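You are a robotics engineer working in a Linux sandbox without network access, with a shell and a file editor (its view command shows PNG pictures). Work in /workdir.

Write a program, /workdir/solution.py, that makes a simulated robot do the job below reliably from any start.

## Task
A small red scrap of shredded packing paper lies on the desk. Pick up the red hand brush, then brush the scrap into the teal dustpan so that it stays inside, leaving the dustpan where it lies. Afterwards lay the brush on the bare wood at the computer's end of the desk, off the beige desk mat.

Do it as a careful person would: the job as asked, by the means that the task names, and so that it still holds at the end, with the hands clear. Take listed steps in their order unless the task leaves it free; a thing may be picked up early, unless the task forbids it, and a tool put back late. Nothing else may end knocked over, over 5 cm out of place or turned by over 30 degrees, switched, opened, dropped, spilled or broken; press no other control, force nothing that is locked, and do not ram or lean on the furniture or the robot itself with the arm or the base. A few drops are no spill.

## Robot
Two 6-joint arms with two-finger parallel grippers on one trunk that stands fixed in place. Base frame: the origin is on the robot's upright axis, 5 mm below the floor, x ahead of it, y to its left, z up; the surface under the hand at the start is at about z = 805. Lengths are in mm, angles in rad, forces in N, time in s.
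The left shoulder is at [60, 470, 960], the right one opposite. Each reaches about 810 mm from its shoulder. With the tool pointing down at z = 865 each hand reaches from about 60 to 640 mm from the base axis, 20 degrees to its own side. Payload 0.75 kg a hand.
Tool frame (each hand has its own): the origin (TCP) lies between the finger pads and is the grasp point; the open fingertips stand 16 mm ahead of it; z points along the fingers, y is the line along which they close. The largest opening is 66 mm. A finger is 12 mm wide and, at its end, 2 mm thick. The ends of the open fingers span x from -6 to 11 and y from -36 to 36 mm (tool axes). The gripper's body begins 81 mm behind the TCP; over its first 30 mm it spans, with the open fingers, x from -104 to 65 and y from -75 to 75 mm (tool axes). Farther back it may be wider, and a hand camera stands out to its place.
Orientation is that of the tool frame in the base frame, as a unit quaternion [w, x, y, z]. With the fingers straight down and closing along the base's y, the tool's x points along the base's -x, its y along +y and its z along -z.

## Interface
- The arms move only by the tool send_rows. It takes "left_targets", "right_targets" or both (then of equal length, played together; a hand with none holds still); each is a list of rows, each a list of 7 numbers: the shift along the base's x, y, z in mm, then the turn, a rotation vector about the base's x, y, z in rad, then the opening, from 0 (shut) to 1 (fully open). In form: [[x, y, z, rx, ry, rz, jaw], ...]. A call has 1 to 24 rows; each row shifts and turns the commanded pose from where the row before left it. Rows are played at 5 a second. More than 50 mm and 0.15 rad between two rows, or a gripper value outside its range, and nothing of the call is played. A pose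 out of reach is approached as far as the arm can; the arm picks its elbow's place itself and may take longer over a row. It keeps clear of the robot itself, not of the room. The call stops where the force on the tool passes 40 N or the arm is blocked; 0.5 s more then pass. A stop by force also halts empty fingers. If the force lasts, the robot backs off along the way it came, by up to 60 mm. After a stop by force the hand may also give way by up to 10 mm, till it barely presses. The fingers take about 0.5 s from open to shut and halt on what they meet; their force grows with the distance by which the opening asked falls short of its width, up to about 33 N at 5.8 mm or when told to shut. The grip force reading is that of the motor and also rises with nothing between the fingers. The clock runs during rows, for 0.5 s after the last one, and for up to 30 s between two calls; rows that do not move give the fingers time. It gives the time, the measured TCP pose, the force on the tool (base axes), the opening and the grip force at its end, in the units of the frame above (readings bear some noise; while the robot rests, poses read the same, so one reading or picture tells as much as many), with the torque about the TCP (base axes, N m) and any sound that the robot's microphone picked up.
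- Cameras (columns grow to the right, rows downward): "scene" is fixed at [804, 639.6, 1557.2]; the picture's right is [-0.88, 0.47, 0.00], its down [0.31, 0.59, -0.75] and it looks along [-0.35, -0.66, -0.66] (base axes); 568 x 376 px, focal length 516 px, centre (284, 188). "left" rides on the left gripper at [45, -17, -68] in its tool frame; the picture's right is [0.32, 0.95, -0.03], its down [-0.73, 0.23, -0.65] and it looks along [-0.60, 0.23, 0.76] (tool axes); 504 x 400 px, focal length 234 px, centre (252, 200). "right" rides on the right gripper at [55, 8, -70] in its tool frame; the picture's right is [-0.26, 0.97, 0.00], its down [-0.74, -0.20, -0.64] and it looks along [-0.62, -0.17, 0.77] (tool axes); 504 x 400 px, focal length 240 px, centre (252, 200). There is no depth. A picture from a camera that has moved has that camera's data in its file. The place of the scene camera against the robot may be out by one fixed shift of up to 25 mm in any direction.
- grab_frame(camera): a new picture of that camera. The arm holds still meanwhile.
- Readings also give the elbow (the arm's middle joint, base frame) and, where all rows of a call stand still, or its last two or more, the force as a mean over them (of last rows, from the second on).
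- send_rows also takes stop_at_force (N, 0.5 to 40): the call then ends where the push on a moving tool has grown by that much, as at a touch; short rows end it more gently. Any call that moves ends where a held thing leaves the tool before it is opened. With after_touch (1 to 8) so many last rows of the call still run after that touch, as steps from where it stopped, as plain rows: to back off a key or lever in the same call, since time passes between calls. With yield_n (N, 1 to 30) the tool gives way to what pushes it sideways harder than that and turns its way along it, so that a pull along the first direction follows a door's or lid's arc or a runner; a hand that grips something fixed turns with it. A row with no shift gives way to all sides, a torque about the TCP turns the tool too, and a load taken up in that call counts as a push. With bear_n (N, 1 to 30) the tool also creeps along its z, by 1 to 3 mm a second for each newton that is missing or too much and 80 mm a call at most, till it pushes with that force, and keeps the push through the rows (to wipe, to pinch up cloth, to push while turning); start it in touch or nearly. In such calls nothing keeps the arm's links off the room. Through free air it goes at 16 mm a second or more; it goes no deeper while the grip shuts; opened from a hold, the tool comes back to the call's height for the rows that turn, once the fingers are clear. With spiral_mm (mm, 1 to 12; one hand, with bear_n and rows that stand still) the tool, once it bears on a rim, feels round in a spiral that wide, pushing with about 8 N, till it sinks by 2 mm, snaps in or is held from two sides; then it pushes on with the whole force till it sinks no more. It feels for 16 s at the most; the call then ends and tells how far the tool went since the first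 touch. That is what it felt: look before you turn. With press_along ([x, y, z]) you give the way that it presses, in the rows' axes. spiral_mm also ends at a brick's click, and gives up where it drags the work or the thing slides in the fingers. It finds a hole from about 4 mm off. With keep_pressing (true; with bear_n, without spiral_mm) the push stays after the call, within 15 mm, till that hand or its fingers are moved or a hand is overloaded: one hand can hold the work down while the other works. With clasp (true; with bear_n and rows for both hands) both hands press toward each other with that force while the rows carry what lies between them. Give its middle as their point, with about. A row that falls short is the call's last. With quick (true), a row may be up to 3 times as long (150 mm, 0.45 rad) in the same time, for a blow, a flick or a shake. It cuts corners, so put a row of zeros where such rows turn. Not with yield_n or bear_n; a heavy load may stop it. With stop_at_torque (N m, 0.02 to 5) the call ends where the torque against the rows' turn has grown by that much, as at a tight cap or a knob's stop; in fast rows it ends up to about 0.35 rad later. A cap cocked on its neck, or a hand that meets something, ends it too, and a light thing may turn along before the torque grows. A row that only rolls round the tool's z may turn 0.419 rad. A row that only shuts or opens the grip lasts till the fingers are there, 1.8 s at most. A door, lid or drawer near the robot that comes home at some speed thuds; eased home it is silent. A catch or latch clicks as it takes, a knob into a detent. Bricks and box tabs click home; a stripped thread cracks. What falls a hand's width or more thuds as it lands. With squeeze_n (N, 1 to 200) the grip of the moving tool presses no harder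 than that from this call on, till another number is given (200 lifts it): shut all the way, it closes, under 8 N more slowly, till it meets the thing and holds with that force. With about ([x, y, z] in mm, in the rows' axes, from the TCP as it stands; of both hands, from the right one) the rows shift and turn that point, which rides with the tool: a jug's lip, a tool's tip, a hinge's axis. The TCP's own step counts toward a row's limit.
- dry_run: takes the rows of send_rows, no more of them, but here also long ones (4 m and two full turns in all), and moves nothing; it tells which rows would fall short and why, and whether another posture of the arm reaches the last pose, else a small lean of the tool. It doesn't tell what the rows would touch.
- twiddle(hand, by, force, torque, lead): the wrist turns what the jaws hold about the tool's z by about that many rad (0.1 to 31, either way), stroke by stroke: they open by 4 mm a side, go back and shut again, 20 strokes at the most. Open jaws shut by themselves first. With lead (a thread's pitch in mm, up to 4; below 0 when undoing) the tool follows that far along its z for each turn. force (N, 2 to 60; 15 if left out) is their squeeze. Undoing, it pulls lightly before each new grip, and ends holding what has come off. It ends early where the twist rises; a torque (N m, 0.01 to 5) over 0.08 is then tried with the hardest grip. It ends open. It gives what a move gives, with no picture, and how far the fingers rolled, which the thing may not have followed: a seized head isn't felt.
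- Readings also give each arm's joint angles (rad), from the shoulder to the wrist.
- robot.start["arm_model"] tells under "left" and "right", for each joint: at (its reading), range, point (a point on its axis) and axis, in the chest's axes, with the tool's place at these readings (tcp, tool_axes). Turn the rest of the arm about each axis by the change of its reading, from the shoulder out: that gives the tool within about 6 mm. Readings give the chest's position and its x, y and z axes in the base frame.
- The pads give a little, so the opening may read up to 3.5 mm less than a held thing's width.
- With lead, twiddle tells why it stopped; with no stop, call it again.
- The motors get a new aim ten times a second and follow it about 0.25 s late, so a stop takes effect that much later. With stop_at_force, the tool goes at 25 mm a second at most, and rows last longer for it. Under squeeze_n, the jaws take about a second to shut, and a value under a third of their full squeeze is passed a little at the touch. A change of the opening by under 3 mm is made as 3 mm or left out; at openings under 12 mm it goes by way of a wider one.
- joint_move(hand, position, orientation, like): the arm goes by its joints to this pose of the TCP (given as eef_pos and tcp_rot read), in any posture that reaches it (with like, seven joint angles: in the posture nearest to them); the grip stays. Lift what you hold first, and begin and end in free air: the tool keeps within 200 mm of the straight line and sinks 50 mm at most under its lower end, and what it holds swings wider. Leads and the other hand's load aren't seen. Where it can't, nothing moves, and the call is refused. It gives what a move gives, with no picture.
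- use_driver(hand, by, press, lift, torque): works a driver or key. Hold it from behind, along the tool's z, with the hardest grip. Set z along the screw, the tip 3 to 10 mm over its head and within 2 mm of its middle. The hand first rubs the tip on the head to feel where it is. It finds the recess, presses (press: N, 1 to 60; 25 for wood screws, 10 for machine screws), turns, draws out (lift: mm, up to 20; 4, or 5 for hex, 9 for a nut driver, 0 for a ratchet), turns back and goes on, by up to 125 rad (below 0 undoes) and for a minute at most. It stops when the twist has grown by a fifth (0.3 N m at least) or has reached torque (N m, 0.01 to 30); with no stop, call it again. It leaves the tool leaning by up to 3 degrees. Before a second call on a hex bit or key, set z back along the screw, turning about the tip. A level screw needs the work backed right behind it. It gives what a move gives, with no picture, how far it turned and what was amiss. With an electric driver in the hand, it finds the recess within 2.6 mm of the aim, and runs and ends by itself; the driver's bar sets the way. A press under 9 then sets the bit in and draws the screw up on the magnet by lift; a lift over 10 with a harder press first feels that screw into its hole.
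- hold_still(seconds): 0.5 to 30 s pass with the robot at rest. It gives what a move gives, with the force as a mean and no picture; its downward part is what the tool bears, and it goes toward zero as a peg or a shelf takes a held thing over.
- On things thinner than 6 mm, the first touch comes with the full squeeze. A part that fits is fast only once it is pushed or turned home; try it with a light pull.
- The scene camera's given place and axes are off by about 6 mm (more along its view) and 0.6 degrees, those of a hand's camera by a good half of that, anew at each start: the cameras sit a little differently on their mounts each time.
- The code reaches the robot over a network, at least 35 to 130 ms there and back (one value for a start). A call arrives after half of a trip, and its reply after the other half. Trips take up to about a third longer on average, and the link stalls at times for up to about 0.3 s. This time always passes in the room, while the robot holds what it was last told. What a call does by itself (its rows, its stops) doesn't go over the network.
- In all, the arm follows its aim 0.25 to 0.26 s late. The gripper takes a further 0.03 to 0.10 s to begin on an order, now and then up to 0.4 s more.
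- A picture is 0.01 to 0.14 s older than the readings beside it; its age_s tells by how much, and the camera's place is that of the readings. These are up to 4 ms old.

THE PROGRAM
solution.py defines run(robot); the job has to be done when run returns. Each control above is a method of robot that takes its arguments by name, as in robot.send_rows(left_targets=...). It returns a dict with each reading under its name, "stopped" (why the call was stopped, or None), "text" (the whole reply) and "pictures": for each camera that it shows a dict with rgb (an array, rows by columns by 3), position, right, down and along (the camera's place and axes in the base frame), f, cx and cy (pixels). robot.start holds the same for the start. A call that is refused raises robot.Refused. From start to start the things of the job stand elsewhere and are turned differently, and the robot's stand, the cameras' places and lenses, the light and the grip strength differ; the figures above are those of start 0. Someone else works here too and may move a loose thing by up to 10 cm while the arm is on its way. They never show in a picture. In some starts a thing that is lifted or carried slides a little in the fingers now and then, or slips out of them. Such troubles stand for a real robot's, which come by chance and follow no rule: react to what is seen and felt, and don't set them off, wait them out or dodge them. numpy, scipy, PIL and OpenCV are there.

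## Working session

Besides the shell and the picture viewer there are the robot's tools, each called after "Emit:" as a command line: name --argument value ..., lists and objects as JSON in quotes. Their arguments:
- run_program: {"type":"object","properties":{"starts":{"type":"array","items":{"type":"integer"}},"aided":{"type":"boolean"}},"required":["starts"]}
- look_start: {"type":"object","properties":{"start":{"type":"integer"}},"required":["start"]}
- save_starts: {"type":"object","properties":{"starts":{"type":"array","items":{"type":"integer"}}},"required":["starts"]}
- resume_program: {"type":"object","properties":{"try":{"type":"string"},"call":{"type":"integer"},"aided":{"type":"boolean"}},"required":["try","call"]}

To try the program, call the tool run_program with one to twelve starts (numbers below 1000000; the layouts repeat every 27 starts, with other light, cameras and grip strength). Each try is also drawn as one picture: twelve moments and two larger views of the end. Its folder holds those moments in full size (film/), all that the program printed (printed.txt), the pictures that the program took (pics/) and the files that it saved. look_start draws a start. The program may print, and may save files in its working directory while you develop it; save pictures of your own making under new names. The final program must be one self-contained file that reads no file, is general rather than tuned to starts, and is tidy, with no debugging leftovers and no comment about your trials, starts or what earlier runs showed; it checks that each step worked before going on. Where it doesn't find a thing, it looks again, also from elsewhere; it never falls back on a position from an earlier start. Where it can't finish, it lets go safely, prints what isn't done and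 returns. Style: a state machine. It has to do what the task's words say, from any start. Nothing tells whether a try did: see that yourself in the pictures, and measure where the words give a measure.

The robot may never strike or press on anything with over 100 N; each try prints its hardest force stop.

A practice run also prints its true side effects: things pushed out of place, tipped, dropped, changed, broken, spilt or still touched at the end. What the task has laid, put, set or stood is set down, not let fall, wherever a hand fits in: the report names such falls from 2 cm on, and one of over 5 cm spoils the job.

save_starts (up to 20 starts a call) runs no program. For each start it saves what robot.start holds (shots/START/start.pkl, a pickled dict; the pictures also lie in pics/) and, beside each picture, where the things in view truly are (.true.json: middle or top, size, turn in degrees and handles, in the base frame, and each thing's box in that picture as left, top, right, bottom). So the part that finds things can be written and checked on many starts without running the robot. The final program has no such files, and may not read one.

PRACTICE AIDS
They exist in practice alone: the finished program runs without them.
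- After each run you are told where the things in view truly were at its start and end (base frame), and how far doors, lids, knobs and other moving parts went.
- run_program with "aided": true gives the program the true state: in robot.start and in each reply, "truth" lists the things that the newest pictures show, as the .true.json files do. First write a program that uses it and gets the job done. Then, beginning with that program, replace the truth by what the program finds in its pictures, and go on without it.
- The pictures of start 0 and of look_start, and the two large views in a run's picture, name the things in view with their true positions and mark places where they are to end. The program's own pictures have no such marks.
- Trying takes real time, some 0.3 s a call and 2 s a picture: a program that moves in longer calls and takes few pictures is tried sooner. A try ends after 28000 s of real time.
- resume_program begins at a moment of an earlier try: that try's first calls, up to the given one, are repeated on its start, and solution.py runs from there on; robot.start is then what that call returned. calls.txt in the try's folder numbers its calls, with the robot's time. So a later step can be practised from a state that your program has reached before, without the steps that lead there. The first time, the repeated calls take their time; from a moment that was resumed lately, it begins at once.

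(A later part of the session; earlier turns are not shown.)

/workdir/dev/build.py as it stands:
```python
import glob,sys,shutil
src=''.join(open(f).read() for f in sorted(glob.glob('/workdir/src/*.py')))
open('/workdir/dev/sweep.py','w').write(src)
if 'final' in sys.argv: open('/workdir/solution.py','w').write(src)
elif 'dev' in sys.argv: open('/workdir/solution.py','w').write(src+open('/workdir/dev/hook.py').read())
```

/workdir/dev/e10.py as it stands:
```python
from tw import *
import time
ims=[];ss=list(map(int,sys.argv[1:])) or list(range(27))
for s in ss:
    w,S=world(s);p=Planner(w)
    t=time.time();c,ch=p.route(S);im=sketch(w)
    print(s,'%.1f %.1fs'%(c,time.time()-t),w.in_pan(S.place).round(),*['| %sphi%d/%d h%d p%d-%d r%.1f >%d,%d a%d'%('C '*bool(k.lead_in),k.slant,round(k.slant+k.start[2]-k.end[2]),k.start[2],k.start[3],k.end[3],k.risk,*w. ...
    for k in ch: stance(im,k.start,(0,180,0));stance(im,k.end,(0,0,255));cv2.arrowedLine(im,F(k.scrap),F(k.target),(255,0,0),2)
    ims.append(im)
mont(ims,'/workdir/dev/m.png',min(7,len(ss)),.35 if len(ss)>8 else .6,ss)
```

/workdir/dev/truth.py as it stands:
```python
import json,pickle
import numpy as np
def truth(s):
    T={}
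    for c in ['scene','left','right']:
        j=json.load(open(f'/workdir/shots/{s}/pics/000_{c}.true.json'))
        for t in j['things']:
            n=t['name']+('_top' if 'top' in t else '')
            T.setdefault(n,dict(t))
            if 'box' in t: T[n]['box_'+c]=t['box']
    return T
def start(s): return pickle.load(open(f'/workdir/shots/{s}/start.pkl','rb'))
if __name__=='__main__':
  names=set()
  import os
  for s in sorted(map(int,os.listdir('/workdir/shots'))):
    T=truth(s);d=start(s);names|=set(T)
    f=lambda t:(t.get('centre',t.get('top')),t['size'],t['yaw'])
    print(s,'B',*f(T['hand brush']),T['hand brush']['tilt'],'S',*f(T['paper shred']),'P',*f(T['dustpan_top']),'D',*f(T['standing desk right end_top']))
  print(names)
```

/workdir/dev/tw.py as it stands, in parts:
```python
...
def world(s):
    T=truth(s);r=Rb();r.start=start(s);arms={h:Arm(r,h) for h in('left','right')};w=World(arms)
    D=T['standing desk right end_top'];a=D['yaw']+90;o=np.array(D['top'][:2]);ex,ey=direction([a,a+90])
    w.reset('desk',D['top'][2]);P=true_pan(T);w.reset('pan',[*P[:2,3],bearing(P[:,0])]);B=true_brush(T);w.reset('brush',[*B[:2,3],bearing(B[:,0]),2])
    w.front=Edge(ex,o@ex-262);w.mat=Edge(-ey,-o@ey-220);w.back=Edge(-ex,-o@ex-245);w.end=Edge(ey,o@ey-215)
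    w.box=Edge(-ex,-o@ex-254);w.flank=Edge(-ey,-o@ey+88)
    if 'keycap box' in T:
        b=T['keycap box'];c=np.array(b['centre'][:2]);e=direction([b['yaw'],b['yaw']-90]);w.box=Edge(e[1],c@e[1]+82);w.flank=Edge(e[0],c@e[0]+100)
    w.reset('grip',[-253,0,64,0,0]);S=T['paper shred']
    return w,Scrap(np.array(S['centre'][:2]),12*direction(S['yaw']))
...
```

```bash
cd /workdir; cat src/50_job.py
```

```text
# ---------------------------------------------------------------- the job

@dataclass
class Grip:
    place: tuple    # of the TCP in the brush's frame
    tilt: float     # of the tool
    widths: tuple   # between which the opening lies when the grip holds


class Job:
    """The state machine. Each state is a method that returns the next one."""

    HEAD = Grip((-105, 0, 55), 10, (30, 40))
    HANDLE = Grip((-252, 0, 67), 25, (16, 26))
    ROUND = [(130, 0), (-70, 0), (-40, -170), (-40, 170), (150, -190), (150, 190), (330, -130), (330, 130)]

    def __init__(self, robot):
        self.robot = robot
        self.arms = {hand: Arm(robot, hand) for hand in ("left", "right")}
        self.left = self.arms["left"]
        self.world = World(self.arms)
        self.planner = Planner(self.world)
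        self.views = [View(hand, robot.start["pictures"][hand], self.arms) for hand in self.arms]
        self.mounts = {view.hand: view.mount for view in self.views}
        self.scrap = self.stroke = self.legs = self.planned_for = None
        self.recent = []    # the views since the brush last moved
        self.lifted = self.swept = self.laid = False
        self.strokes_left, self.troubles_left = 25, 8
        for view in self.views:
            self.world.learn(view)

    # -- moving

    def tool(self, hand):
        return self.world.tool(hand, self.arms[hand].aim)

    def joint_path(self, hand, poses, speed=35):
        """The joint angles, row by row, that lead a tool through poses, or None where they are out of reach."""
        arm, offset = self.arms[hand], self.world[hand]
        pose, joints, path = self.tool(hand), arm.aim + offset, []
        for goal in poses:
            for part in between(np.zeros(6), difference(goal, pose), [speed] * 3 + [max(speed / 400, 0.12)] * 3)[1:]:
                joints, miss = arm.inverse(arm.within_reach(advance(pose, part)), joints)
                if miss > 3:
                    return None
                path.append(joints - offset)
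            pose = goal
        return path

    def move(self, hand, poses, speed=35):
        path = self.joint_path(hand, poses, speed)
        if not path:
            raise Trouble(f"a pose is out of the {hand} arm's reach")
        self.arms[hand].follow(path, quick=speed > 48)

    def settle(self, hand, pose, speed=20):
        """Bring a tool closely to a pose."""
        for _ in range(4):
            self.move(hand, [pose], speed)
            if length(difference(pose, self.world.tool(hand, self.arms[hand].joints))[:3]) < 3:
                break

    def lift_to(self, height):
        """Raise the left tool to at least a height over the desk."""
        tool = self.tool("left")
        self.move("left", [raised(tool, max(self.world.desk + height - tool[2, 3], 0))], 20)

    def holds(self, grip):
        return grip.widths[0] < self.left.width < grip.widths[1]

    def grasp(self, grip):
        """Close the left hand on the standing brush, looking again on the way down."""
        def pose():
            return self.world.pose("brush") @ frame(attitude(0, -grip.tilt) @ DOWN, grip.place)

        for _ in range(4):
            expected = pose()
            self.move("left", [raised(expected, 70)])
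            if "brush" not in self.look("left"):
                raise Trouble("the brush is not where it was")
            if length(difference(pose(), expected)[:3]) < 12:
                break
        self.laid = False
        self.settle("left", pose())
        self.left.set_jaw(0)
        if not self.holds(grip):
            raise Trouble("the fingers missed the brush")

    def release(self):
        if self.world.held:
            self.world.reset("brush", [*self.stance()[:3], 0])
            self.world.held = False
        for width in self.left.width + np.array([6, 12, 20, 60]):
            self.left.set_jaw(min(width / 66, 1))
        self.world.loosen("brush", [8, 8, 3, 1])
        self.lift_to(135)

    def stance(self):
        pose = self.world.held_brush(self.left.aim) if self.world.held else self.world.pose("brush")
        heading, lean, pitch = Rotation.from_matrix(pose[:3, :3]).as_euler("ZXY", degrees=True)
        return np.r_[pose[:2, 3], heading, pitch, lean]

    def drag(self, stances, speed=35):
        step = np.array([60, 60, 12, 12, 12]) * max(speed / 48, 1)
        legs = [between(start, end, step)[1:] for start, end in zip([self.stance(), *stances], stances)]
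        self.recent = []
        self.move("left", [self.planner.hand(stance) for stance in np.vstack(legs)], speed)
        if not self.holds(self.HANDLE):
            raise Trouble("the brush has slipped")

    def travel(self, goal, *further):
        """Drag the brush to a stance, and on through further ones, while the right hand keeps out of its way."""
        if self.planner.trapped(self.stance(), goal):
            self.leave_pan()
        path = [*self.planner.transfer(self.stance(), goal, self.scrap), *further]
        self.watch(self.scrap.place, path)
        self.drag(path)

    def steadied_drag(self, touch, legs, speed):
        """Drag the brush while the right fingertips stand on the dustpan's floor and keep it where it lies."""
        try:
            self.move("right", [raised(touch, 170), raised(touch, 30)])
            self.settle("right", raised(touch, 12))
            self.move("right", [raised(touch, -12)], 8)
            for leg in legs:
                self.drag(leg, speed)
        finally:
            self.world.loosen("pan", [4, 4, 1])
            self.move("right", [raised(touch, 200)])

    def leave_pan(self):
        """Draw the brush out over the side wall."""
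        stances = self.planner.over_wall(self.scrap)
        self.travel(stances[0])
        self.steadied_drag(self.planner.steadying(self.scrap, stances)[1], [stances[1:]], 20)
        self.confirm("pan")

    def swing_on_heel(self):
        """Press the handle down, which lifts the tip, and swing the tip off whatever lies under it."""
        now = self.stance()
        heel = now[:2] - 150 * direction(now[2])
        swung = min((np.r_[heel + 150 * direction(now[2] + turn), now[2] + turn, 0, 0] for turn in (22, -22)),
                    key=lambda stance: self.planner.risk(stance[:2], stance[2:]))
        self.drag([np.r_[now[:3], -2.5, 0], np.r_[swung[:3], -2.5, 0], np.r_[swung[:3], 5, 0]], 15)

    def stand_brush(self, stance):
        """Ease the brush down onto all its bristles, rub them straight and let go."""
        level = np.r_[stance[:3], 1.2, 0]
        self.drag([np.r_[stance[:3], -1, 0], *[level - np.r_[12 * direction(stance[2]), 0, 0, 0], level] * 2], 8)
        self.settle("left", self.planner.hand(level), 6)
        self.release()

    # -- looking

    def look(self, hand):
        """Take a picture and learn from it. Gives the things that it shows."""
        view = View(hand, self.robot.grab_frame(camera=hand)["pictures"][hand], self.arms)
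        self.world.learn(view)
        self.recent.append(view)
        self.views.append(view)
        del self.views[6:-10]
        return view.things

    def look_at(self, hand, place, heading, height=235):
        """Look at a place of the desk, as steeply as the arm's reach allows."""
        rotations = attitude(heading, np.arange(10, -40, -2)) @ DOWN
        poses = aimed(rotations, self.mounts[hand], np.r_[place[:2], self.world.desk], height)
        reach = self.arms[hand].rooms(poses[:, :3, 3], poses[:, :3, 2])[0]
        self.move(hand, [poses[np.minimum(reach, 25).argmax()]])
        return self.look(hand)

    def locate(self, hand, thing):
        """Look over that hand's side of the desk until a thing has been found."""
        side = 1 if hand == "left" else -1
        for ahead, aside, heading in ((460, 130, 0), (420, 220, 10), (520, 170, 20), (400, 120, 30)):
            if thing not in self.world.known:
                self.look_at(hand, [ahead, side * aside], -side * heading, 270)
        if thing not in self.world.known:
            raise Trouble(f"the {thing} is not in sight")

    def watch(self, place, stances=(), shunned=()):
        """Bring the right camera to where it sees a place and is out of the way of the brush's next stances."""
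        tools = [self.tool("left"), *map(self.planner.hand, stances)]
        stance = stances[-1] if len(stances) else self.stance()
        for pose in self.planner.viewpoints(place, self.mounts["right"], stance, tools, shunned):
            if np.allclose(pose, self.tool("right")):
                return
            if self.joint_path("right", [pose]):
                self.move("right", [pose])
                return
        raise Trouble("the right arm reaches no viewpoint")

    def glance(self, place):
        """Look at a place from where no picture has been taken since the brush last moved."""
        self.watch(place, shunned=[self.world.camera(view)[:3, 3] for view in self.recent])
        self.look("right")

    def confirm(self, thing):
        """Make sure that a picture has shown a thing since the brush last moved."""
        spot = {"brush": [-60, 0, 0], "pan": [120, 0, 0]}[thing]
        for tries_left in reversed(range(5)):
            if any(thing in view.things for view in self.recent):
                return
            if tries_left:
                self.glance(apply(self.world.pose(thing), spot)[:2])
        raise Trouble(f"the {thing} is not where it should be")

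    def signs(self, speck):
        """How many things speak for a speck being the scrap: its looks, its place and a second line of sight."""
        expected = self.scrap and length(between(*self.suspects()[:2], 10) - speck.place).min() < 45
        twice = any(length(other.place - speck.place) < 12 and length(other.lens - speck.lens) > 40
                    for view in self.recent for other in view.specks)
        return sum(map(bool, (speck.plain, expected, twice)))

    def sighting(self):
        """The best sure sight of the scrap since the brush last moved, or None."""
        def merit(speck):
            return (2 * self.signs(speck) + 4 * speck.plain + 3 * speck.contrast - abs(length(speck.half) - 12) / 2
                    - length(speck.lens[:2] - speck.place) / 150)

        return max((speck for view in self.recent for speck in view.specks if self.signs(speck) > 1), key=merit, default=None)

    def spot_scrap(self, places):
        """Look at places until the scrap has surely been seen, and again at doubtful specks. Gives it, or None."""
        for place in places:
            if self.sighting():
                break
            self.glance(place)
            doubtful = [speck for speck in self.recent[-1].specks if self.signs(speck)]
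            if doubtful and not self.sighting():
                self.glance(max(doubtful, key=lambda speck: speck.contrast).place)
        return self.sighting()

    def search_scrap(self):
        """Look at all that looked like the scrap, and then all round the dustpan."""
        hints = [speck.place for view in self.recent for speck in view.specks if speck.plain][:2]
        scrap = self.spot_scrap(hints + [place for place in self.world.from_pan(self.ROUND) if self.world.wood_room(place) > -30])
        if not scrap:
            raise Trouble("the scrap is not in sight")
        return scrap

    def suspects(self):
        """Where the last stroke may have left the scrap."""
        origin = self.stroke.scrap if self.stroke else self.scrap.place
        return np.array([self.scrap.place, origin, (origin + self.scrap.place) / 2, self.scrap.place])

    def expect_scrap(self, stance):
        """Take it that the stroke has brought the scrap along as far as a stance."""
        self.scrap = Scrap(self.stroke.target + (stance - self.stroke.end)[:2], self.scrap.half)

    def left_behind(self):
        """Whether the scrap is seen well away from where the stroke should have brought it."""
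        scrap = self.spot_scrap([self.stroke.scrap] if self.world.floor(self.stroke.target) else [])
        if scrap and length(scrap.place - self.scrap.place) > 35:
            self.scrap = scrap
        return self.scrap is scrap

    def note(self, scrap):
        """Take in where the scrap lies. While there are strokes left, it has to lie well inside the dustpan."""
        depth, across = self.world.in_pan(scrap.place)
        least, widest = (56, 118) if not self.strokes_left else (68, 100) if self.swept else (76, 96)
        self.scrap, self.swept = scrap, least < depth < 205 and abs(across) < widest

    # -- states

    def survey(self):
        """Find the brush, the dustpan, the borders of the bare wood and the scrap."""
        world = self.world
        self.locate("left", "brush")
        self.look_at("left", apply(world.pose("brush"), [-140, 0, 0]), -20)
        self.locate("right", "pan")
        middle = world.from_pan([105, 0])
        self.look_at("right", middle + [-130, 60], 45)
        self.look_at("right", middle + [90, 60], 20)
        self.look_at("left", apply(world.pose("brush"), [-60, 0, 0]), -85)
        others = [([-180, 30], 60), ([-100, 0], 20), ([130, 40], 35)]
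        while not world.map_desk(self.views):
            if not others:
                raise Trouble("the borders of the bare wood are not in sight")
            offset, heading = others.pop()
            self.look_at("right", middle + offset, heading, 270)
        self.recent = list(self.views)
        for view in self.recent:
            view.specks = world.specks(view)
        self.note(self.search_scrap())
        return self.pick_up

    def pick_up(self):
        """Lift the brush by its head and stand it clear of the dustpan, ready for the working grip."""
        self.grasp(self.HEAD)
        brush, tool = self.world.pose("brush"), self.tool("left")
        shift = -brush[:3, 0] * np.clip(self.world.mat.room(brush[:2, 3]) - 55, 0, 40)
        goal = advance(tool, np.r_[shift, 0, 0, 0])
        self.move("left", [raised(tool, 30), raised(goal, 30)], 15)
        self.lifted = self.holds(self.HEAD)
        if not self.lifted:
            raise Trouble("the brush has slipped")
        self.settle("left", goal, 8)
        self.world["brush"][:2] += shift[:2]
        self.release()
        return self.take_handle

    def take_handle(self):
        """Take the brush by the end of its handle and tip it onto its front bristles."""
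        self.grasp(self.HANDLE)
        tcp = (np.linalg.inv(self.world.pose("brush")) @ self.world.tool("left", self.left.joints))[:3, 3]
        self.world.reset("grip", [tcp[0], 0, tcp[2]])
        self.world.held = True
        self.drag([np.r_[self.stance()[:3], 10, 0]], 15)
        return self.find_scrap

    def find_scrap(self):
        """See where the scrap lies now."""
        if not self.spot_scrap(self.suspects()):
            self.look("left")
        self.confirm("pan")
        self.confirm("brush")
        return self.decide if self.sighting() else self.peek

    def peek(self):
        """Raise the handle and look under the brush."""
        steep = np.r_[self.stance()[:3], 28, 0]
        if self.planner.risk(steep[:2], steep[2:]) > 3:
            return self.uncover
        self.watch(self.scrap.place, [steep])
        self.drag([steep], 20)
        scrap = self.spot_scrap([steep[:2] - 25 * direction(steep[2])] * 2 + [self.world.from_pan([170, 0])])
        return self.decide if scrap else self.uncover

    def uncover(self):
        """Take the brush aside. Look along the last stroke, under the brush, and all round the dustpan."""
        aside = self.planner.aside(self.stance(), self.suspects(), self.tool("right")[:3, 3])
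        self.travel(np.r_[aside[:3], 8, 0])
        self.swing_on_heel()
        self.spot_scrap([*self.suspects(), aside[:2], aside[:2]])
        self.search_scrap()
        self.confirm("pan")
        return self.decide

    def decide(self):
        """Judge the last stroke and the grip."""
        self.note(self.sighting())
        if self.stroke and length(self.scrap.place - self.stroke.target) > 25:
            self.planner.failures.append((self.scrap.place, self.stroke))
        self.stroke = None
        self.world.map_desk(self.views)
        self.strokes_left = max(self.strokes_left - 1, 0)
        if self.swept or not self.strokes_left:
            return self.lay_down
        if (np.abs(self.world["grip"] - self.HANDLE.place) > [16, 8, 12]).any():
            return self.regrip
        return self.approach

    def approach(self):
        """Plan the next stroke and bring the brush to its start."""
        self.stroke = stroke = self.planner.route(self.scrap)[1][0]
        if stroke.risk > 40:
            print("The scrap lies where the brush cannot safely get at it.")
            self.strokes_left = 0
            return self.lay_down
        self.planned_for = self.world.lip()
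        first = [*stroke.lead_in, stroke.start][0]
        self.travel(first, *self.planner.straightening(first))
        return self.aim

    def aim(self):
        """Look once more, and go on only if all still lies as planned."""
        scrap = self.spot_scrap([self.scrap.place])
        if scrap and not scrap.plain and length(scrap.place - self.scrap.place) > 7:
            self.glance(scrap.place)
            scrap = self.sighting()
        scrap = scrap if scrap and scrap.plain else self.scrap
        self.confirm("brush")
        shift = np.r_[scrap.place - self.scrap.place, 0, 0, 0]
        self.scrap = scrap
        if length(shift) > 10 or length(self.world.lip() - self.planned_for).max() > 8:
            self.stroke = None
            return self.find_scrap
        self.legs = self.planner.legs(self.stroke, shift)
        return self.push_in if pan_floor(self.world.in_pan(self.stroke.target)) else self.sweep

    def push_in(self):
        """Push the scrap up the ramp while the right hand steadies the dustpan, and on to its target if that hand has room."""
        lead = len(self.stroke.lead_in)
        for count in (len(self.legs), max(len(self.legs) - 1, 2)):
            stances = np.vstack(self.legs[:count])
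            risk, touch = self.planner.steadying(self.scrap, stances)
            if risk < (4 if self.world.faces_away else 2):
                self.steadied_drag(touch, [*self.legs[:lead], stances[lead:]], 30)
                self.expect_scrap(stances[-1])
                self.legs = self.legs[count:]
                if not self.legs:
                    return self.withdraw
                return self.find_scrap if self.left_behind() else self.sweep
        return self.ease_in

    def ease_in(self):
        """Where the right hand cannot steady the dustpan, push the scrap up the ramp only as long as that stays put."""
        *climb, rest = self.legs
        lip, lead = self.world.lip(), len(self.stroke.lead_in) + 1
        self.watch(self.stroke.target, np.vstack(climb))
        self.drag(np.vstack(climb[:lead]))
        for leg in climb[lead:]:
            self.drag(leg, 30)
            self.expect_scrap(leg[-1])
            self.world.loosen("pan", [4, 4, 1])
            self.look("right")
            if length(self.world.lip() - lip).max() > 7:
                self.stroke.end = leg[-1]
                return self.withdraw
        self.legs = [rest]
        return self.find_scrap if climb[lead:] and self.left_behind() else self.sweep

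    def sweep(self):
        """Push the scrap to its target."""
        self.watch(self.stroke.target, np.vstack([*self.legs, self.planner.withdrawal(self.stroke)]))
        self.expect_scrap(self.stroke.end)
        for leg in self.legs:
            self.drag(leg, 20 if self.world.floor(self.stroke.target) else 30)
        self.look("right")
        return self.withdraw

    def withdraw(self):
        """Take the brush back off the scrap, unless that is seen to have stayed behind."""
        if not self.left_behind():
            stances = self.planner.withdrawal(self.stroke)
            self.watch(self.scrap.place, stances)
            self.drag(stances, 20)
        return self.find_scrap

    def regrip(self):
        """Stand the brush, which has slid in the fingers, on open wood."""
        aside = self.planner.aside(self.stance(), self.scrap.place[None], self.tool("right")[:3, 3])
        self.travel(np.r_[aside[:3], 3, 0])
        self.stand_brush(aside)
        return self.take_handle

    def lay_down(self):
        """Stand the brush on the bare wood, once a picture has shown the place to be still clear."""
        rest, lip = self.planner.resting_place(), self.world.lip()
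        self.travel(np.r_[rest[:3], 3, 0])
        self.confirm("brush")
        self.confirm("pan")
        if length(self.world.lip() - lip).max() > 12:
            raise Trouble("the dustpan has moved")
        self.stand_brush(rest)
        return self.inspect

    def inspect(self):
        """With the hands clear, see that the brush is on the wood and the scrap in the dustpan."""
        seen = self.look("left")
        self.lift_to(205)
        if "brush" not in seen | self.look("left"):
            raise Trouble("the brush does not stand where it was laid")
        self.laid = self.world.wood_room(apply(self.world.pose("brush"), SPINE)).min() > 12
        self.note(self.spot_scrap([self.scrap.place] * 3) or self.search_scrap())
        if not (self.laid and (self.swept or not self.strokes_left)):
            raise Trouble("the job does not hold yet")
        return None

    def recover(self):
        """After trouble, go on from what the fingers feel and the cameras show."""
        if self.world.held and self.holds(self.HANDLE):
            self.world.loosen("grip", [6, 1, 4])
            self.lift_to(120)
            return self.find_scrap
        self.let_go()
        if not self.scrap:
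            return self.survey
        if "brush" not in self.look("left"):
            self.world.known.discard("brush")
            self.watch(self.world.pose("brush")[:2, 3])
            self.look("right")
            self.move("right", [self.arms["right"].home])
            self.locate("left", "brush")
        self.watch(self.scrap.place, [self.stance()])
        return self.take_handle if self.lifted else self.pick_up

    def let_go(self):
        """Lower whatever is still in the fingers to the desk, open them and lift the hand clear."""
        if self.left.jaw < 1:
            if self.left.width > 8 and self.world.held:
                self.move("left", [self.planner.hand(np.r_[self.stance()[:3], 0, 0])], 10)
            elif self.left.width > 8:
                self.move("left", [raised(self.tool("left"), self.world.desk + 60 - self.tool("left")[2, 3])], 10)
            self.release()
        self.lift_to(190)

    def after_trouble(self):
        """The state that follows a failed one: recover while there is patience, then wind up."""
        self.troubles_left -= 1
        if self.troubles_left > 0:
            return self.recover
        if self.troubles_left == 0 and self.world.held and self.holds(self.HANDLE):
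            return self.lay_down
        return self.let_go if self.troubles_left > -3 else None


def run(robot):
    job = Job(robot)
    state = job.survey
    while state:
        try:
            state = state()
        except (Trouble, robot.Refused) as trouble:
            print(f"Trouble in {state.__name__}: {trouble}")
            state = job.after_trouble()
    if not job.swept:
        print("Not done: the scrap is not in the dustpan.")
    if not job.laid:
        print("Not done: the brush has not been seen to lie on the bare wood.")
```

```bash
cd /workdir; cat src/20_view.py src/30_world.py | cut -c1-200 | head -330
```

```text
# ---------------------------------------------------------------- pictures

def loft(sections, chamfer):
    """The corners of a convex part, from its sections (x, half width, bottom, top)."""
    flat = 1 - chamfer
    ring = {(a * y, b * z) for y, z in ((1, flat), (flat, 1)) for a in (-1, 1) for b in (-1, 1)}
    return np.array([[x, y * half, (low + high + z * (high - low)) / 2]
                     for x, half, low, high in sections for y, z in sorted(ring)], float)


# The dustpan's origin is the middle of its lip, and x leads into it.
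# The brush's origin, its tip, is the front edge of its bristles, and x leads ahead.
SHAPES = {
    "pan": [("teal", loft([(3, 122, 0, 2), (161, 122, 0, 47), (215, 122, 0, 48)], 0)),
            ("teal", loft([(206, 12, 32, 52), (333, 10, 44, 62), (341, 3, 52, 54)], 0.55)),
            ("dark", loft([(0, 121, 1, 1.5), (45, 121, 6, 7)], 0))],
    "brush": [("red", loft([(2, 13, 46, 59), (-35, 17, 45, 60), (-156, 17.5, 46, 58)], 0.3)),
              ("red", loft([(-133, 11.5, 48, 68), (-265, 10, 55, 78), (-278, 5, 63, 71)], 0.5))],
}
TUFTS = [("straw", loft([(6, 22, 0, 48), (-156, 22, 0, 48)], 0))]


class View:
    """A picture of a hand's camera, split into the colours that matter."""

    def __init__(self, hand, picture, arms):
        self.hand = hand
        self.joints = {name: arm.joints for name, arm in arms.items()}
        axes = np.array([picture["right"], picture["down"], picture["along"]]).T
        self.mount = np.linalg.inv(arms[hand].measured) @ frame(Rotation.from_matrix(axes).as_matrix(), picture["position"])
        self.focal = picture["f"]
        self.centre = np.array([picture["cx"], picture["cy"]]) - 0.5
        rgb = cv2.GaussianBlur(np.asarray(picture["rgb"], np.float32), (0, 0), 0.7)
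        value = rgb.max(2)
        grey = (value < 0.45 * np.percentile(value, 85)) & (np.ptp(rgb, axis=2) < 0.25 * value)
        if grey.sum() > 2000:
            cast = rgb[grey].mean(0)
            rgb *= cast.mean() / cast
        self.rgb = rgb
        self.white = np.percentile(rgb.max(2), 85)
        logs = np.log(rgb + 8)
        self.red, self.yellow = logs[..., 0] - logs[..., 1], logs[..., 1] - logs[..., 2]
        self.masks = {
            "teal": (self.red < -0.16) & (self.yellow > -0.1 + 0.2 * self.red),
            "red": self.red - 0.5 * np.maximum(self.yellow, 0) > 0.36,
            "dark": (rgb.max(2) < 0.52 * self.white) & (np.abs(self.red) < 0.16),
        }
        self.outlines = {colour: self.outline(mask) for colour, mask in self.masks.items()}
        self.things, self.specks = set(), []    # that it has been found to show

    def project(self, points):
        """The pixels of points in the camera's frame."""
        return self.centre + self.focal * points[..., :2] / np.maximum(points[..., 2:], 10)

    def on_plane(self, camera, pixels, height):
        """Where the rays through pixels meet a level plane."""
        flat = (np.asarray(pixels, float) - self.centre) / self.focal
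        rays = flat @ camera[:3, :2].T + camera[:3, 2]
        return camera[:2, 3] + rays[..., :2] * (height - camera[2, 3]) / np.minimum(rays[..., 2:], -0.05)

    @staticmethod
    def sample(image, pixels):
        pixels = pixels.astype(np.float32)
        return cv2.remap(image.astype(np.float32), pixels[..., 0], pixels[..., 1], cv2.INTER_LINEAR)

    def outline(self, mask):
        """Points and outward normals where a mask borders on something bright."""
        contours = cv2.findContours(mask.astype(np.uint8), cv2.RETR_LIST, cv2.CHAIN_APPROX_NONE)[0]
        kept = [contour[::2, 0] for contour in contours if len(contour) > 50]
        if not kept:
            return np.zeros((0, 2)), np.zeros((0, 2))
        points = np.vstack(kept)
        slope = np.stack(np.gradient(cv2.GaussianBlur(mask.astype(np.float32), (0, 0), 1.5))[::-1], -1)
        normals = -slope[points[:, 1], points[:, 0]]
        normals /= length(normals)[:, None] + 1e-6
        offsets = np.linspace(-2, 3, 11)
        profile = self.sample(self.rgb, points[:, None] + offsets[:, None] * normals[:, None])
        inner, outer = profile[:, :1], profile[:, -1:]
        contrast = ((outer - inner) ** 2).sum(2)
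        share = np.clip(((profile - inner) * (outer - inner)).sum(2) / (contrast + 1), 0, 1)
        points = points + normals * (3.25 - 0.5 * share.sum(1))[:, None]
        clear = (outer.max((1, 2)) > 0.52 * self.white) & (contrast[:, 0] > (0.2 * self.white) ** 2)
        return points[clear], normals[clear]

    def silhouette(self, shape, pose):
        image = np.zeros(self.red.shape, np.uint8)
        for _, corners in shape:
            cv2.fillConvexPoly(image, cv2.convexHull(self.project(apply(pose, corners)).round().astype(np.int32)), 1)
        return image

    def hide(self, shape, pose, colours):
        """Forget the outlines of these colours where a shape stands before them."""
        zone = cv2.dilate(self.silhouette(shape, pose), np.ones((15, 15), np.uint8))
        for colour in colours:
            points, normals = self.outlines[colour]
            kept = self.sample(zone, points[None])[0] == 0 if len(points) else []
            self.outlines[colour] = points[kept], normals[kept]

    def match(self, shape, colour, pose):
        """Pair each outline point with the nearest edge of a shape that faces the same way.

        Gives the distances to those edges, their parts across the edges, and how those
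        parts change with a step of the shape.
        """
        points, normals = self.outlines[colour]
        hulls = [corners[cv2.convexHull(self.project(apply(pose, corners)).astype(np.float32),
                                        returnPoints=False)[:, 0]]
                 for part_colour, corners in shape if part_colour == colour]
        starts = apply(pose, np.vstack(hulls))
        ends = apply(pose, np.vstack([np.roll(hull, -1, 0) for hull in hulls]))
        edges = self.project(ends) - self.project(starts)
        outward = edges[:, ::-1] * [1, -1] / (length(edges)[:, None] + 1e-6)
        offset = points[:, None] - self.project(starts)
        along = np.clip((offset * edges).sum(2) / (length(edges) ** 2 + 1e-6), 0, 1)
        distance = length(offset - along[..., None] * edges) + 1e3 * (normals @ outward.T < 0.8)
        each, nearest = np.arange(len(points)), distance.argmin(1)
        starts, ends, outward = starts[nearest], ends[nearest], outward[nearest]
        share = along[each, nearest, None]
        share = share * starts[:, 2:] / (share * starts[:, 2:] + (1 - share) * ends[:, 2:])
        spots = starts + share * (ends - starts)
        depth = np.maximum(spots[:, 2:], 10)
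        pull = (np.c_[outward, -(outward * spots[:, :2] / depth).sum(1)] * self.focal / depth) @ pose[:3, :3]
        slope = np.c_[pull, np.cross(apply(np.linalg.inv(pose), spots), pull)]
        return distance[each, nearest], (offset[each, nearest] * outward).sum(1), slope

    def fit(self, shape, pose, spread):
        """Fit a shape to the outlines, from a pose in the camera's frame with that covariance."""
        step, stiffness = np.zeros(6), np.linalg.inv(spread)
        colour = shape[0][0]
        for gate in (45, 35, 25, 18, 12, 8, 6, 4, 3, 3):
            information, force = np.zeros((6, 6)), -stiffness @ step
            for each in {part[0] for part in shape} if gate <= 6 else [colour]:
                distance, error, slope = self.match(shape, each, pose @ nudge(step))
                weight = np.maximum(1 - (distance / gate) ** 2, 0) ** 2 / max(2.0, gate / 3) ** 2
                information += slope.T * weight @ slope
                force += slope.T * weight @ error
            step = step + np.linalg.solve(information + stiffness, force)
        pose = pose @ nudge(step)
        hits = (self.match(shape, colour, pose)[0] < 2).sum()
        zone = cv2.dilate(self.silhouette(shape, pose), np.ones((25, 25), np.uint8))
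        nearby = self.sample(zone, self.outlines[colour][0][None]).sum() if hits else 1
        hull = cv2.convexHull(self.project(apply(pose, np.vstack([part[1] for part in shape]))).astype(np.float32))
        return Fit(step, information, hits, hits / max(nearby, 1), 2.2 * hits / cv2.arcLength(hull, True),
                   np.sqrt(step @ stiffness @ step))


@dataclass
class Fit:
    step: np.ndarray
    information: np.ndarray
    hits: int           # outline points that lie on the shape
    agreement: float    # their share of the outline points round about
    coverage: float     # the share of the shape's outline that they cover
    surprise: float     # the step, in standard deviations

    @property
    def good(self):
        return self.hits >= 30 and self.agreement > 0.6 and self.surprise < 7


# ---------------------------------------------------------------- what is known

def pan_floor(local):
    """The height of the dustpan's ramp and floor at points of its own frame."""
    depth, across = local[..., 0], local[..., 1]
    return np.where(depth < 45, depth * 0.17, 5.0) * ((depth > 0) & (depth < 215) & (np.abs(across) < 122))


def crosses_lip(before, after):
    return (before[..., 0] < 4) & (after[..., 0] > 4) & (np.abs(after[..., 1]) < 122)


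def pan_room(local, height):
    """How far points are from the dustpan's walls and handle, or how deep in them. Height above them counts double."""
    depth, across, height = (np.asarray(part, np.float32) for part in (local[..., 0], np.abs(local[..., 1]), height))
    room = np.inf
    for first, last, inner, outer, top in ((0, 215, 119, 123, np.clip(0.29 * depth + 1, 2, 48)),
                                           (196, 215, 0, 123, 48), (206, 342, 0, 12, 62)):
        beside = np.sqrt((depth - np.clip(depth, first, last)) ** 2 + (across - np.clip(across, inner, outer)) ** 2)
        room = np.minimum(room, np.where((beside < 5) & (height < top), height - top, np.maximum(beside, 2 * (height - top))))
    return room


@dataclass
class Edge:
    """A straight border of the bare wood."""

    inward: np.ndarray
    offset: float

    def room(self, points):
        return points[..., :2] @ self.inward - self.offset

    def opposite(self, distance):
        return Edge(-self.inward, -self.offset - distance)


@dataclass
class WoodMap:
    """How much like bare wood the desk looks round a place, in cells of 2 mm."""

    middle: np.ndarray
    wood: np.ndarray

    def edge(self, heading, nearest, farthest, span):
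        """The clearest border that faces one way at some distance from the middle, after the length of it that is seen."""
        inward, along = direction([heading, heading + 90])
        offsets = np.arange(-farthest - 8, -nearest + 8, 1.0)
        points = offsets[:, None, None] * inward + np.arange(*span, 3.0)[:, None] * along
        strip = ndimage.correlate1d(View.sample(self.wood, points / 2 + len(self.wood) // 2), np.ones(7) / 7, axis=0)
        support = 3 * np.nansum(strip[8:] - strip[:-8], 1)
        return support.max(), Edge(inward, self.middle @ inward + offsets[4 + support.argmax()])


@dataclass
class Scrap:
    place: np.ndarray
    half: np.ndarray    # from its middle to one end
    contrast: float = 0.0
    lens: np.ndarray = None     # from where it was seen

    @property
    def plain(self):
        """Whether it was seen whole and beyond doubt."""
        return length(self.half) > 9 and self.contrast > 0.23

    def extent(self, way):
        return np.abs(way @ self.half) + 2.5


class World:
    """A Kalman filter over the errors of arms and cameras and the places of things."""

    SPREADS = {
        "left": [0.02, 0.012, 0.012, 0.04, 0.04, 0.03], "left camera": [3.5] * 3 + [0.006] * 3,
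        "right": [0.02, 0.012, 0.012, 0.04, 0.04, 0.03], "right camera": [3.5] * 3 + [0.006] * 3,
        "shake": [0.7] * 3 + [0.002] * 3,       # of a single picture
        "desk": [12],                           # height
        "pan": [30, 30, 10],                    # x, y, heading
        "brush": [30, 30, 10, 1.5],             # x, y, heading, height over the desk
        "grip": [4, 1, 3],                      # the TCP in the brush's frame
        "rise": [3],                            # of the held brush's tip over the desk
    }
    WOOD_WIDTH = 435    # from the mat to the end of the desk
    WOOD_DEPTH = 509    # from the desk's front edge to the leg of the shelf
    OVERHANG = 35       # of the shelf

    def __init__(self, arms):
        self.arms = arms
        ends = np.cumsum([len(spread) for spread in self.SPREADS.values()])
        self.index = {name: slice(end - len(spread), end) for (name, spread), end in zip(self.SPREADS.items(), ends)}
        self.state, self.covariance = np.zeros(ends[-1]), np.zeros((ends[-1], ends[-1]))
        for name in self.SPREADS:
            self.reset(name, 0)
        self.reset("desk", 802)
        self.known = set()
        self.held = False
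        self.front = self.mat = self.back = self.end = self.box = self.flank = None

    def __getitem__(self, name):
        return self.state[self.index[name]]

    def reset(self, name, value):
        block = self.index[name]
        self.state[block] = value
        self.covariance[block] = self.covariance[:, block] = 0
        self.loosen(name, self.SPREADS[name])

    def loosen(self, name, spread):
        self.covariance[self.index[name], self.index[name]] += np.diag(np.square(spread))

    @property
    def desk(self):
        return self["desk"][0]

    def tool(self, hand, joints):
        return self.arms[hand].forward(joints + self[hand])

    def camera(self, view):
        tool = self.tool(view.hand, view.joints[view.hand])
        return tool @ view.mount @ nudge(self[view.hand + " camera"] + self["shake"])

    def in_pan(self, points):
        x, y, heading = self["pan"]
        (cosine, sine), ahead, left = direction(heading), points[..., 0] - x, points[..., 1] - y
        return np.stack([cosine * ahead + sine * left, cosine * left - sine * ahead], -1)

    def from_pan(self, local):
        x, y, heading = self["pan"]
        return np.asarray(local) @ direction([heading, heading + 90]) + [x, y]

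    def lip(self):
        return self.from_pan([[0, -122], [0, 122]])

    def wood_room(self, points):
        return np.min([edge.room(points) for edge in (self.front, self.mat, self.back, self.end)], 0)

    @property
    def faces_away(self):
        """Whether the dustpan opens toward the back of the desk."""
        return abs(wrap(self["pan"][2])) > 135

    def box_room(self, points, yielding=False):
        """How far points are from the box at the back and the shelf's leg. On the box's other side the wood goes on.

        The box is light. Where the brush rubs along it, it yields a few mm, as far as the wall behind it allows.
        """
        before, beside, back = self.box.room(points) - 3, self.flank.room(points), self.back.room(points)
        before = np.maximum(before, back + 12) if yielding else before
        room = np.where(np.minimum(before, beside) > 0, np.hypot(before, beside), np.maximum(before, beside))
        return np.min([room, back + 70, np.maximum(back, self.mat.room(points) - 90)], 0)

    def floor(self, points):
        return np.maximum(pan_floor(self.in_pan(points)), 3.0 * (self.mat.room(points) < 0))

    def plate_room(self, points):
        """How far points, given with their heights over the desk, are from the plate that carries the arms."""
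        return np.maximum(points[..., 0] - 180, points[..., 2] + self.desk - 836)

    def held_brush(self, joints):
        """The pose of the brush that hinges in the left hand with its tip on the desk."""
        tool = self.tool("left", joints)
        axes, lever = tool[:3, :3] @ DOWN, self["grip"]
        up = axes[2]
        cosine, sine = up[0] * lever[0] + up[2] * lever[2], up[0] * lever[2] - up[2] * lever[0]
        height = tool[2, 3] - self.desk - self["rise"][0] - up[1] * lever[1]
        swing = np.arctan2(sine, cosine) - np.arccos(np.clip(height / np.hypot(sine, cosine), -1, 1))
        rotation = axes @ attitude(0, np.degrees(swing))
        return frame(rotation, tool[:3, 3] - rotation @ lever)
```

```bash
cd /workdir; sed -i "s/w.reset('grip',\[-253,0,64,0,0\])/w.reset('grip',[-253,0,64])/" dev/tw.py; python dev/build.py dev; cd dev; python e10.py 3 23 25 13 2 16 19 24
```

```text
3 9.3 2.9s [410. -62.] | phi100/100 h-68 p4-4 r0.0 >255,-178 a177 | phi0/0 h-8 p12-12 r2.6 >-15,-160 a86 | C phi-88/-98 h-72 p3-13 r1.8 >109,4 a123
23 10.0 3.9s [ 413. -102.] | phi88/88 h-83 p10-10 r0.6 >255,-178 a117 | phi0/0 h-24 p12-12 r1.0 >-15,-160 a86 | C phi-88/-92 h-82 p3-13 r3.7 >109,4 a123
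25 9.8 2.2s [398.  -4.] | phi88/88 h-37 p6-6 r1.1 >255,-178 a142 | phi0/0 h-6 p12-12 r1.8 >-15,-146 a83 | C phi-88/-102 h-71 p3-13 r1.6 >109,4 a123
13 7.0 1.8s [ 381. -144.] | phi88/88 h-82 p4-4 r0.0 >255,-178 a107 | phi0/0 h-13 p12-12 r1.0 >-22,-160 a86 | C phi-88/-98 h-77 p3-13 r1.5 >109,4 a123
2 8.2 1.3s [376. -89.] | phi100/100 h-64 p4-4 r1.7 >255,-178 a37 | phi0/0 h-4 p12-12 r0.9 >-22,-160 a86 | C phi-88/-101 h-71 p3-13 r1.0 >109,4 a123
16 7.4 1.8s [ 346. -239.] | phi8/8 h-49 p12-12 r0.7 >255,-160 a40 | phi8/8 h-8 p12-12 r1.2 >-22,-160 a82 | C phi-88/-101 h-70 p3-13 r1.1 >109,4 a123
19 11.0 1.8s [347. -47.] | phi100/100 h-80 p2-2 r2.5 >255,-84 a101 | phi88/88 h0 p10-10 r0.9 >255,-178 a101 | phi0/0 h-5 p12-12 r0.9 >-22,-160 a86 | C phi-88/-101 h-72 p3-13 r1.0 >109,4 a123
24 6.3 1.5s [ 306. -140.] | phi88/88 h-53 p4-4 r0.0 >255,-178 a60 | phi0/0 h-5 p12-12 r0.9 >-22,-160 a86 | C phi-88/-103 h-74 p3-13 r1.0 >109,4 a123
```

```bash
cd /workdir; cp -r src dev/src_068; cat dev/spy.py | head -120; cat dev/log.sh; head -c 300 solution.py; tail -5 solution.py
```

```text
"wraps the program for development: logs replies, prints comparisons with the truth"
import pickle,time,traceback,os,signal
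import numpy as np
def plain(o):
    if type(o).__name__ in('Edge','Scrap','Stroke'): return {'__c':type(o).__name__,**{k:plain(v) for k,v in vars(o).items()}}
    if isinstance(o,(list,tuple)): return type(o)(plain(k) for k in o)
    if isinstance(o,(np.ndarray,set)): return o.copy()
    return o
def unplain(G,o):
    if isinstance(o,dict) and '__c' in o:
        r=object.__new__(G[o['__c']]);r.__dict__.update({k:unplain(G,v) for k,v in o.items() if k!='__c'});return r
    if isinstance(o,(list,tuple)): return type(o)(unplain(G,k) for k in o)
    return o
def parts(job): return dict(job=job,world=job.world,planner=job.planner,**job.arms)
def snap(job): return {n:{k:plain(v) for k,v in vars(o).items() if k not in('robot','arms','left','world','planner','views','recent','index')} for n,o in parts(job).items()}
def restore(G,run,key,robot=None):
    "the Job of an earlier run at the start of a state (call number, state name)"
    L=pickle.load(open(f'/workdir/runs/{run}/log.pkl','rb'));S=pickle.load(open(f'/workdir/runs/{run}/snap.pkl','rb'))[key]
    class F: start=L[0]
    job=G['Job'](F)
    for n,o in parts(job).items(): o.__dict__.update({k:unplain(G,v) for k,v in S[n].items()})
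    w=job.world;k=w.index['grip'].stop
    if len(w.state)>w.index['rise'].stop: w.state=np.delete(w.state,[k,k+1]);w.covariance=np.delete(np.delete(w.covariance,[k,k+1],0),[k,k+1],1)
    job.robot=robot
    for a in job.arms.values(): a.robot=robot
    return job
def wrap(G):
    real=G['run'];Job=G['Job'];World=G['World'];Planner=G['Planner']
    L=[];T={};out=[];J={};SN={}
    i=lambda v:' '.join('%d'%round(float(k)) for k in np.ravel(v))
    def say(*a): out.append(' '.join(map(str,a)))
    def note(o):
        tr=o.get('truth') or []
        if isinstance(tr,dict): tr=tr['things']
        for t in tr: T[t['name']+('_top' if 'top' in t else '')]=t
        if 't' in o: J['t']=o['t']
    class R:
        def __init__(s,r): s.r=r;s.start=r.start;s.Refused=r.Refused;L.append(dict(r.start));note(r.start)
        def __getattr__(s,n):
            f=getattr(s.r,n)
            def g(**k):
                signal.alarm(0)
                if time.time()-J['t0']>2400 or len(L)>420: raise SystemError('watchdog: too long')
                o=f(**k);signal.alarm(240);d={a:b for a,b in o.items() if a!='pictures'};d['call']=(n,k)
                if n=='grab_frame': d['cam']=k['camera'];d['pic']=dict(o['pictures'][k['camera']])
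                L.append(d);note(o)
                if o.get('stopped'): say('   STOP',len(L)-1,o['stopped'][:150])
                return o
            return g
    def tpan():
        P=T['dustpan'];return np.r_[P['centre'][:2]+171.5*G['direction'](P['yaw']),P['yaw']+180]
    def rel(p):
        x,y,h=tpan();return (np.array(p[:2])-[x,y])@G['direction']([h,h+90]).T
    def status(job):
        w=job.world;s=''
        if 'dustpan' in T and 'paper shred' in T:
            J.setdefault('p0',np.r_[T['dustpan']['centre'][:2],T['dustpan']['yaw']]);S=T['paper shred']
            s+=' TRUE S[%s a%d t%d] dpan[%s]'%(i(rel(S['centre'])),(S['yaw']-tpan()[2])%180,S['tilt'],i(G['wrap'](np.r_[T['dustpan']['centre'][:2],T['dustpan']['yaw']]-J['p0'])))
            if 'hand brush' in T and 'brush' in w.known and 'pan' in w.known:
                B=T['hand brush'];P=w.pose('brush');c=G['apply'](P,[-138,0,39])
                s+=' berr[%s z%d y%.1f]'%(i(w.in_pan(c)-rel(B['centre'])),round(c[2]-w.desk-B['centre'][2]+T['standing desk right end_top']['top'][2]),G['wrap'](G['bearing'](P[:,0])-w['pan'][2]-B['yaw']+tpan()[2]))
            if 'keycap box' in T and w.box and w.box_room(w.from_pan([0,-100]))<90: b=T['keycap box'];s+=' gap %d/%d'%(w.box_room(w.from_pan([0,-100])),(tpan()[:2]-100*G['direction'](tpan()[2]+90)-b['centre'][:2])@G['direction'](b['yaw']-90)-b['size'][1]/2)
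        return s
    def state(n):
        f=getattr(Job,n)
        def g(job):
            J['job']=job;SN[len(L)-1,n]=snap(job);say('%s @%d t%d'%(n.upper(),len(L)-1,J.get('t',0)))
            try: r=f(job)
            except G['Trouble'] as e: say('   TROUBLE',e,status(job));raise
            w=job.world
            if n in('find_scrap','peek','uncover','survey','inspect','recover'): say('   ->',('S[%s]'%i(w.in_pan(job.sighting().place)) if w.mat and job.sighting() else 'S?'),status(job),('grip['+i(w['grip'])+'] w%.1f'%job.left.width if w.held else ''))
            return r
        g.__name__=n;setattr(Job,n,g)
    names=list(Job.__dict__);
    for n in names[names.index('survey'):]:
        if callable(Job.__dict__[n]) and n not in('after_trouble','decide'): state(n)
    m=World.measure;srch=World.search;ln=World.learn
    def learn(w,v,*a):
        pre={t:m(w,t,v)[0] for t in sorted(w.known)};J['s']=[];r=ln(w,v,*a)
        say('    pic',len(L)-1,v.hand[0],''.join(sorted(x[0].replace('b',x[-1].replace('h','b')) for x in v.things)),*['%s(%d %.2f %.1f)'%(t[:2],f.hits,f.agreement,f.surprise) for t,f in pre.items()],*J['s'],*(['sc[%s L%d c%.2f d%d]'%(i(w.in_pan(c.place)),2*G['length'](c.half),c.contrast,G['length'](w.camera(v)[:3,3]-np.r_[c.place,w.desk])) for c in v.specks] if w.mat else []))
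        return r
    def search(w,t,v):
        r=srch(w,t,v)
        if r[0]: J['s'].append('found-%s(%d %.2f %.1f)'%(t[:2],r[0].hits,r[0].agreement,r[0].surprise))
        return r
    rg=World.regain_grip
    def regain(w,v):
        r=rg(w,v)
        if r[0]: J['s'].append('slid(%d %.2f %.1f)'%(r[0].hits,r[0].agreement,r[0].surprise))
        return r
    World.learn=learn;World.search=search;World.regain_grip=regain
    dr=Job.drag
    def drag(job,stances,speed=35):
        dr(job,stances,speed);w=job.world;P=w.held_brush(job.left.joints);g=stances[-1];h,l,p=G['Rotation'].from_matrix(P[:3,:3]).as_euler('ZXY',degrees=True)
        say('    drag',len(L)-1,'to',i([*w.in_pan(g),*g[2:]]),'err',i([*G['direction']([g[2],g[2]+90])@(P[:2,3]-g[:2]),h-g[2],p-g[3],l-g[4]]))
    Job.drag=drag
    rt=Planner.route
    def route(p,s):
        t=time.time();c,ch=rt(p,s);ST=G['STYLES']
        say('    plan %.1f %.1fs'%(c,time.time()-t),*['| %sphi%d/%d h%d p%d-%d r%.0f ->[%s]'%('CORNER '*bool(k.lead_in),k.slant,round(k.slant+k.start[2]-k.end[2]),k.start[2],k.start[3],k.end[3],k.risk,i(p.world.in_pan(k.target))) for k in ch[:1]],'+%d'%(len(ch)-1))
        return c,ch
    Planner.route=route
    def run(robot):
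        def bark(*a): raise SystemError('watchdog: stuck')
        J['t0']=time.time();signal.signal(signal.SIGALRM,bark);signal.alarm(240)
        try: real(R(robot))
        except BaseException: say(traceback.format_exc()[-700:])
        finally:
            signal.alarm(0);pickle.dump(L,open('log.pkl','wb'));pickle.dump(SN,open('snap.pkl','wb'));open('spy.txt','w').write('\n'.join(out)+'\n')
            print('strokes',sum(l.startswith('SWEEP') for l in out),'troubles',sum('TROUBLE' in l for l in out),'t',J.get('t'),'wall',int(time.time()-J['t0']),'cpu',int(time.process_time()));print(out[-1][:110])
    return run
grep -E '^   (->|TROUBLE|STOP| plan)|^UNCOVER|^PEEK|^LAY|^REGRIP|^TAKE' /workdir/runs/$1/spy.txt | sed 's/berr.*//; s/ dpan\[0 0 0\]//; s/^ *//; s/ TRUE S/T/; s/ [0-9.]*s |//' | head -${2:-40} | tr '\n' ' ' | sed 's/plan/\n plan/g' | cut -c1-210; echo
"""Brush a scrap of paper into a dustpan, then lay the brush on the bare wood.

The left hand works the brush and the right hand carries the camera that watches it.
Held by the end of its handle, the brush hinges between the finger pads, so its front
bristles stay on the desk under their own weight.# ======== development hook ========
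import sys
sys.path.insert(0, '/workdir/dev')
import spy
run = spy.wrap(globals())
```

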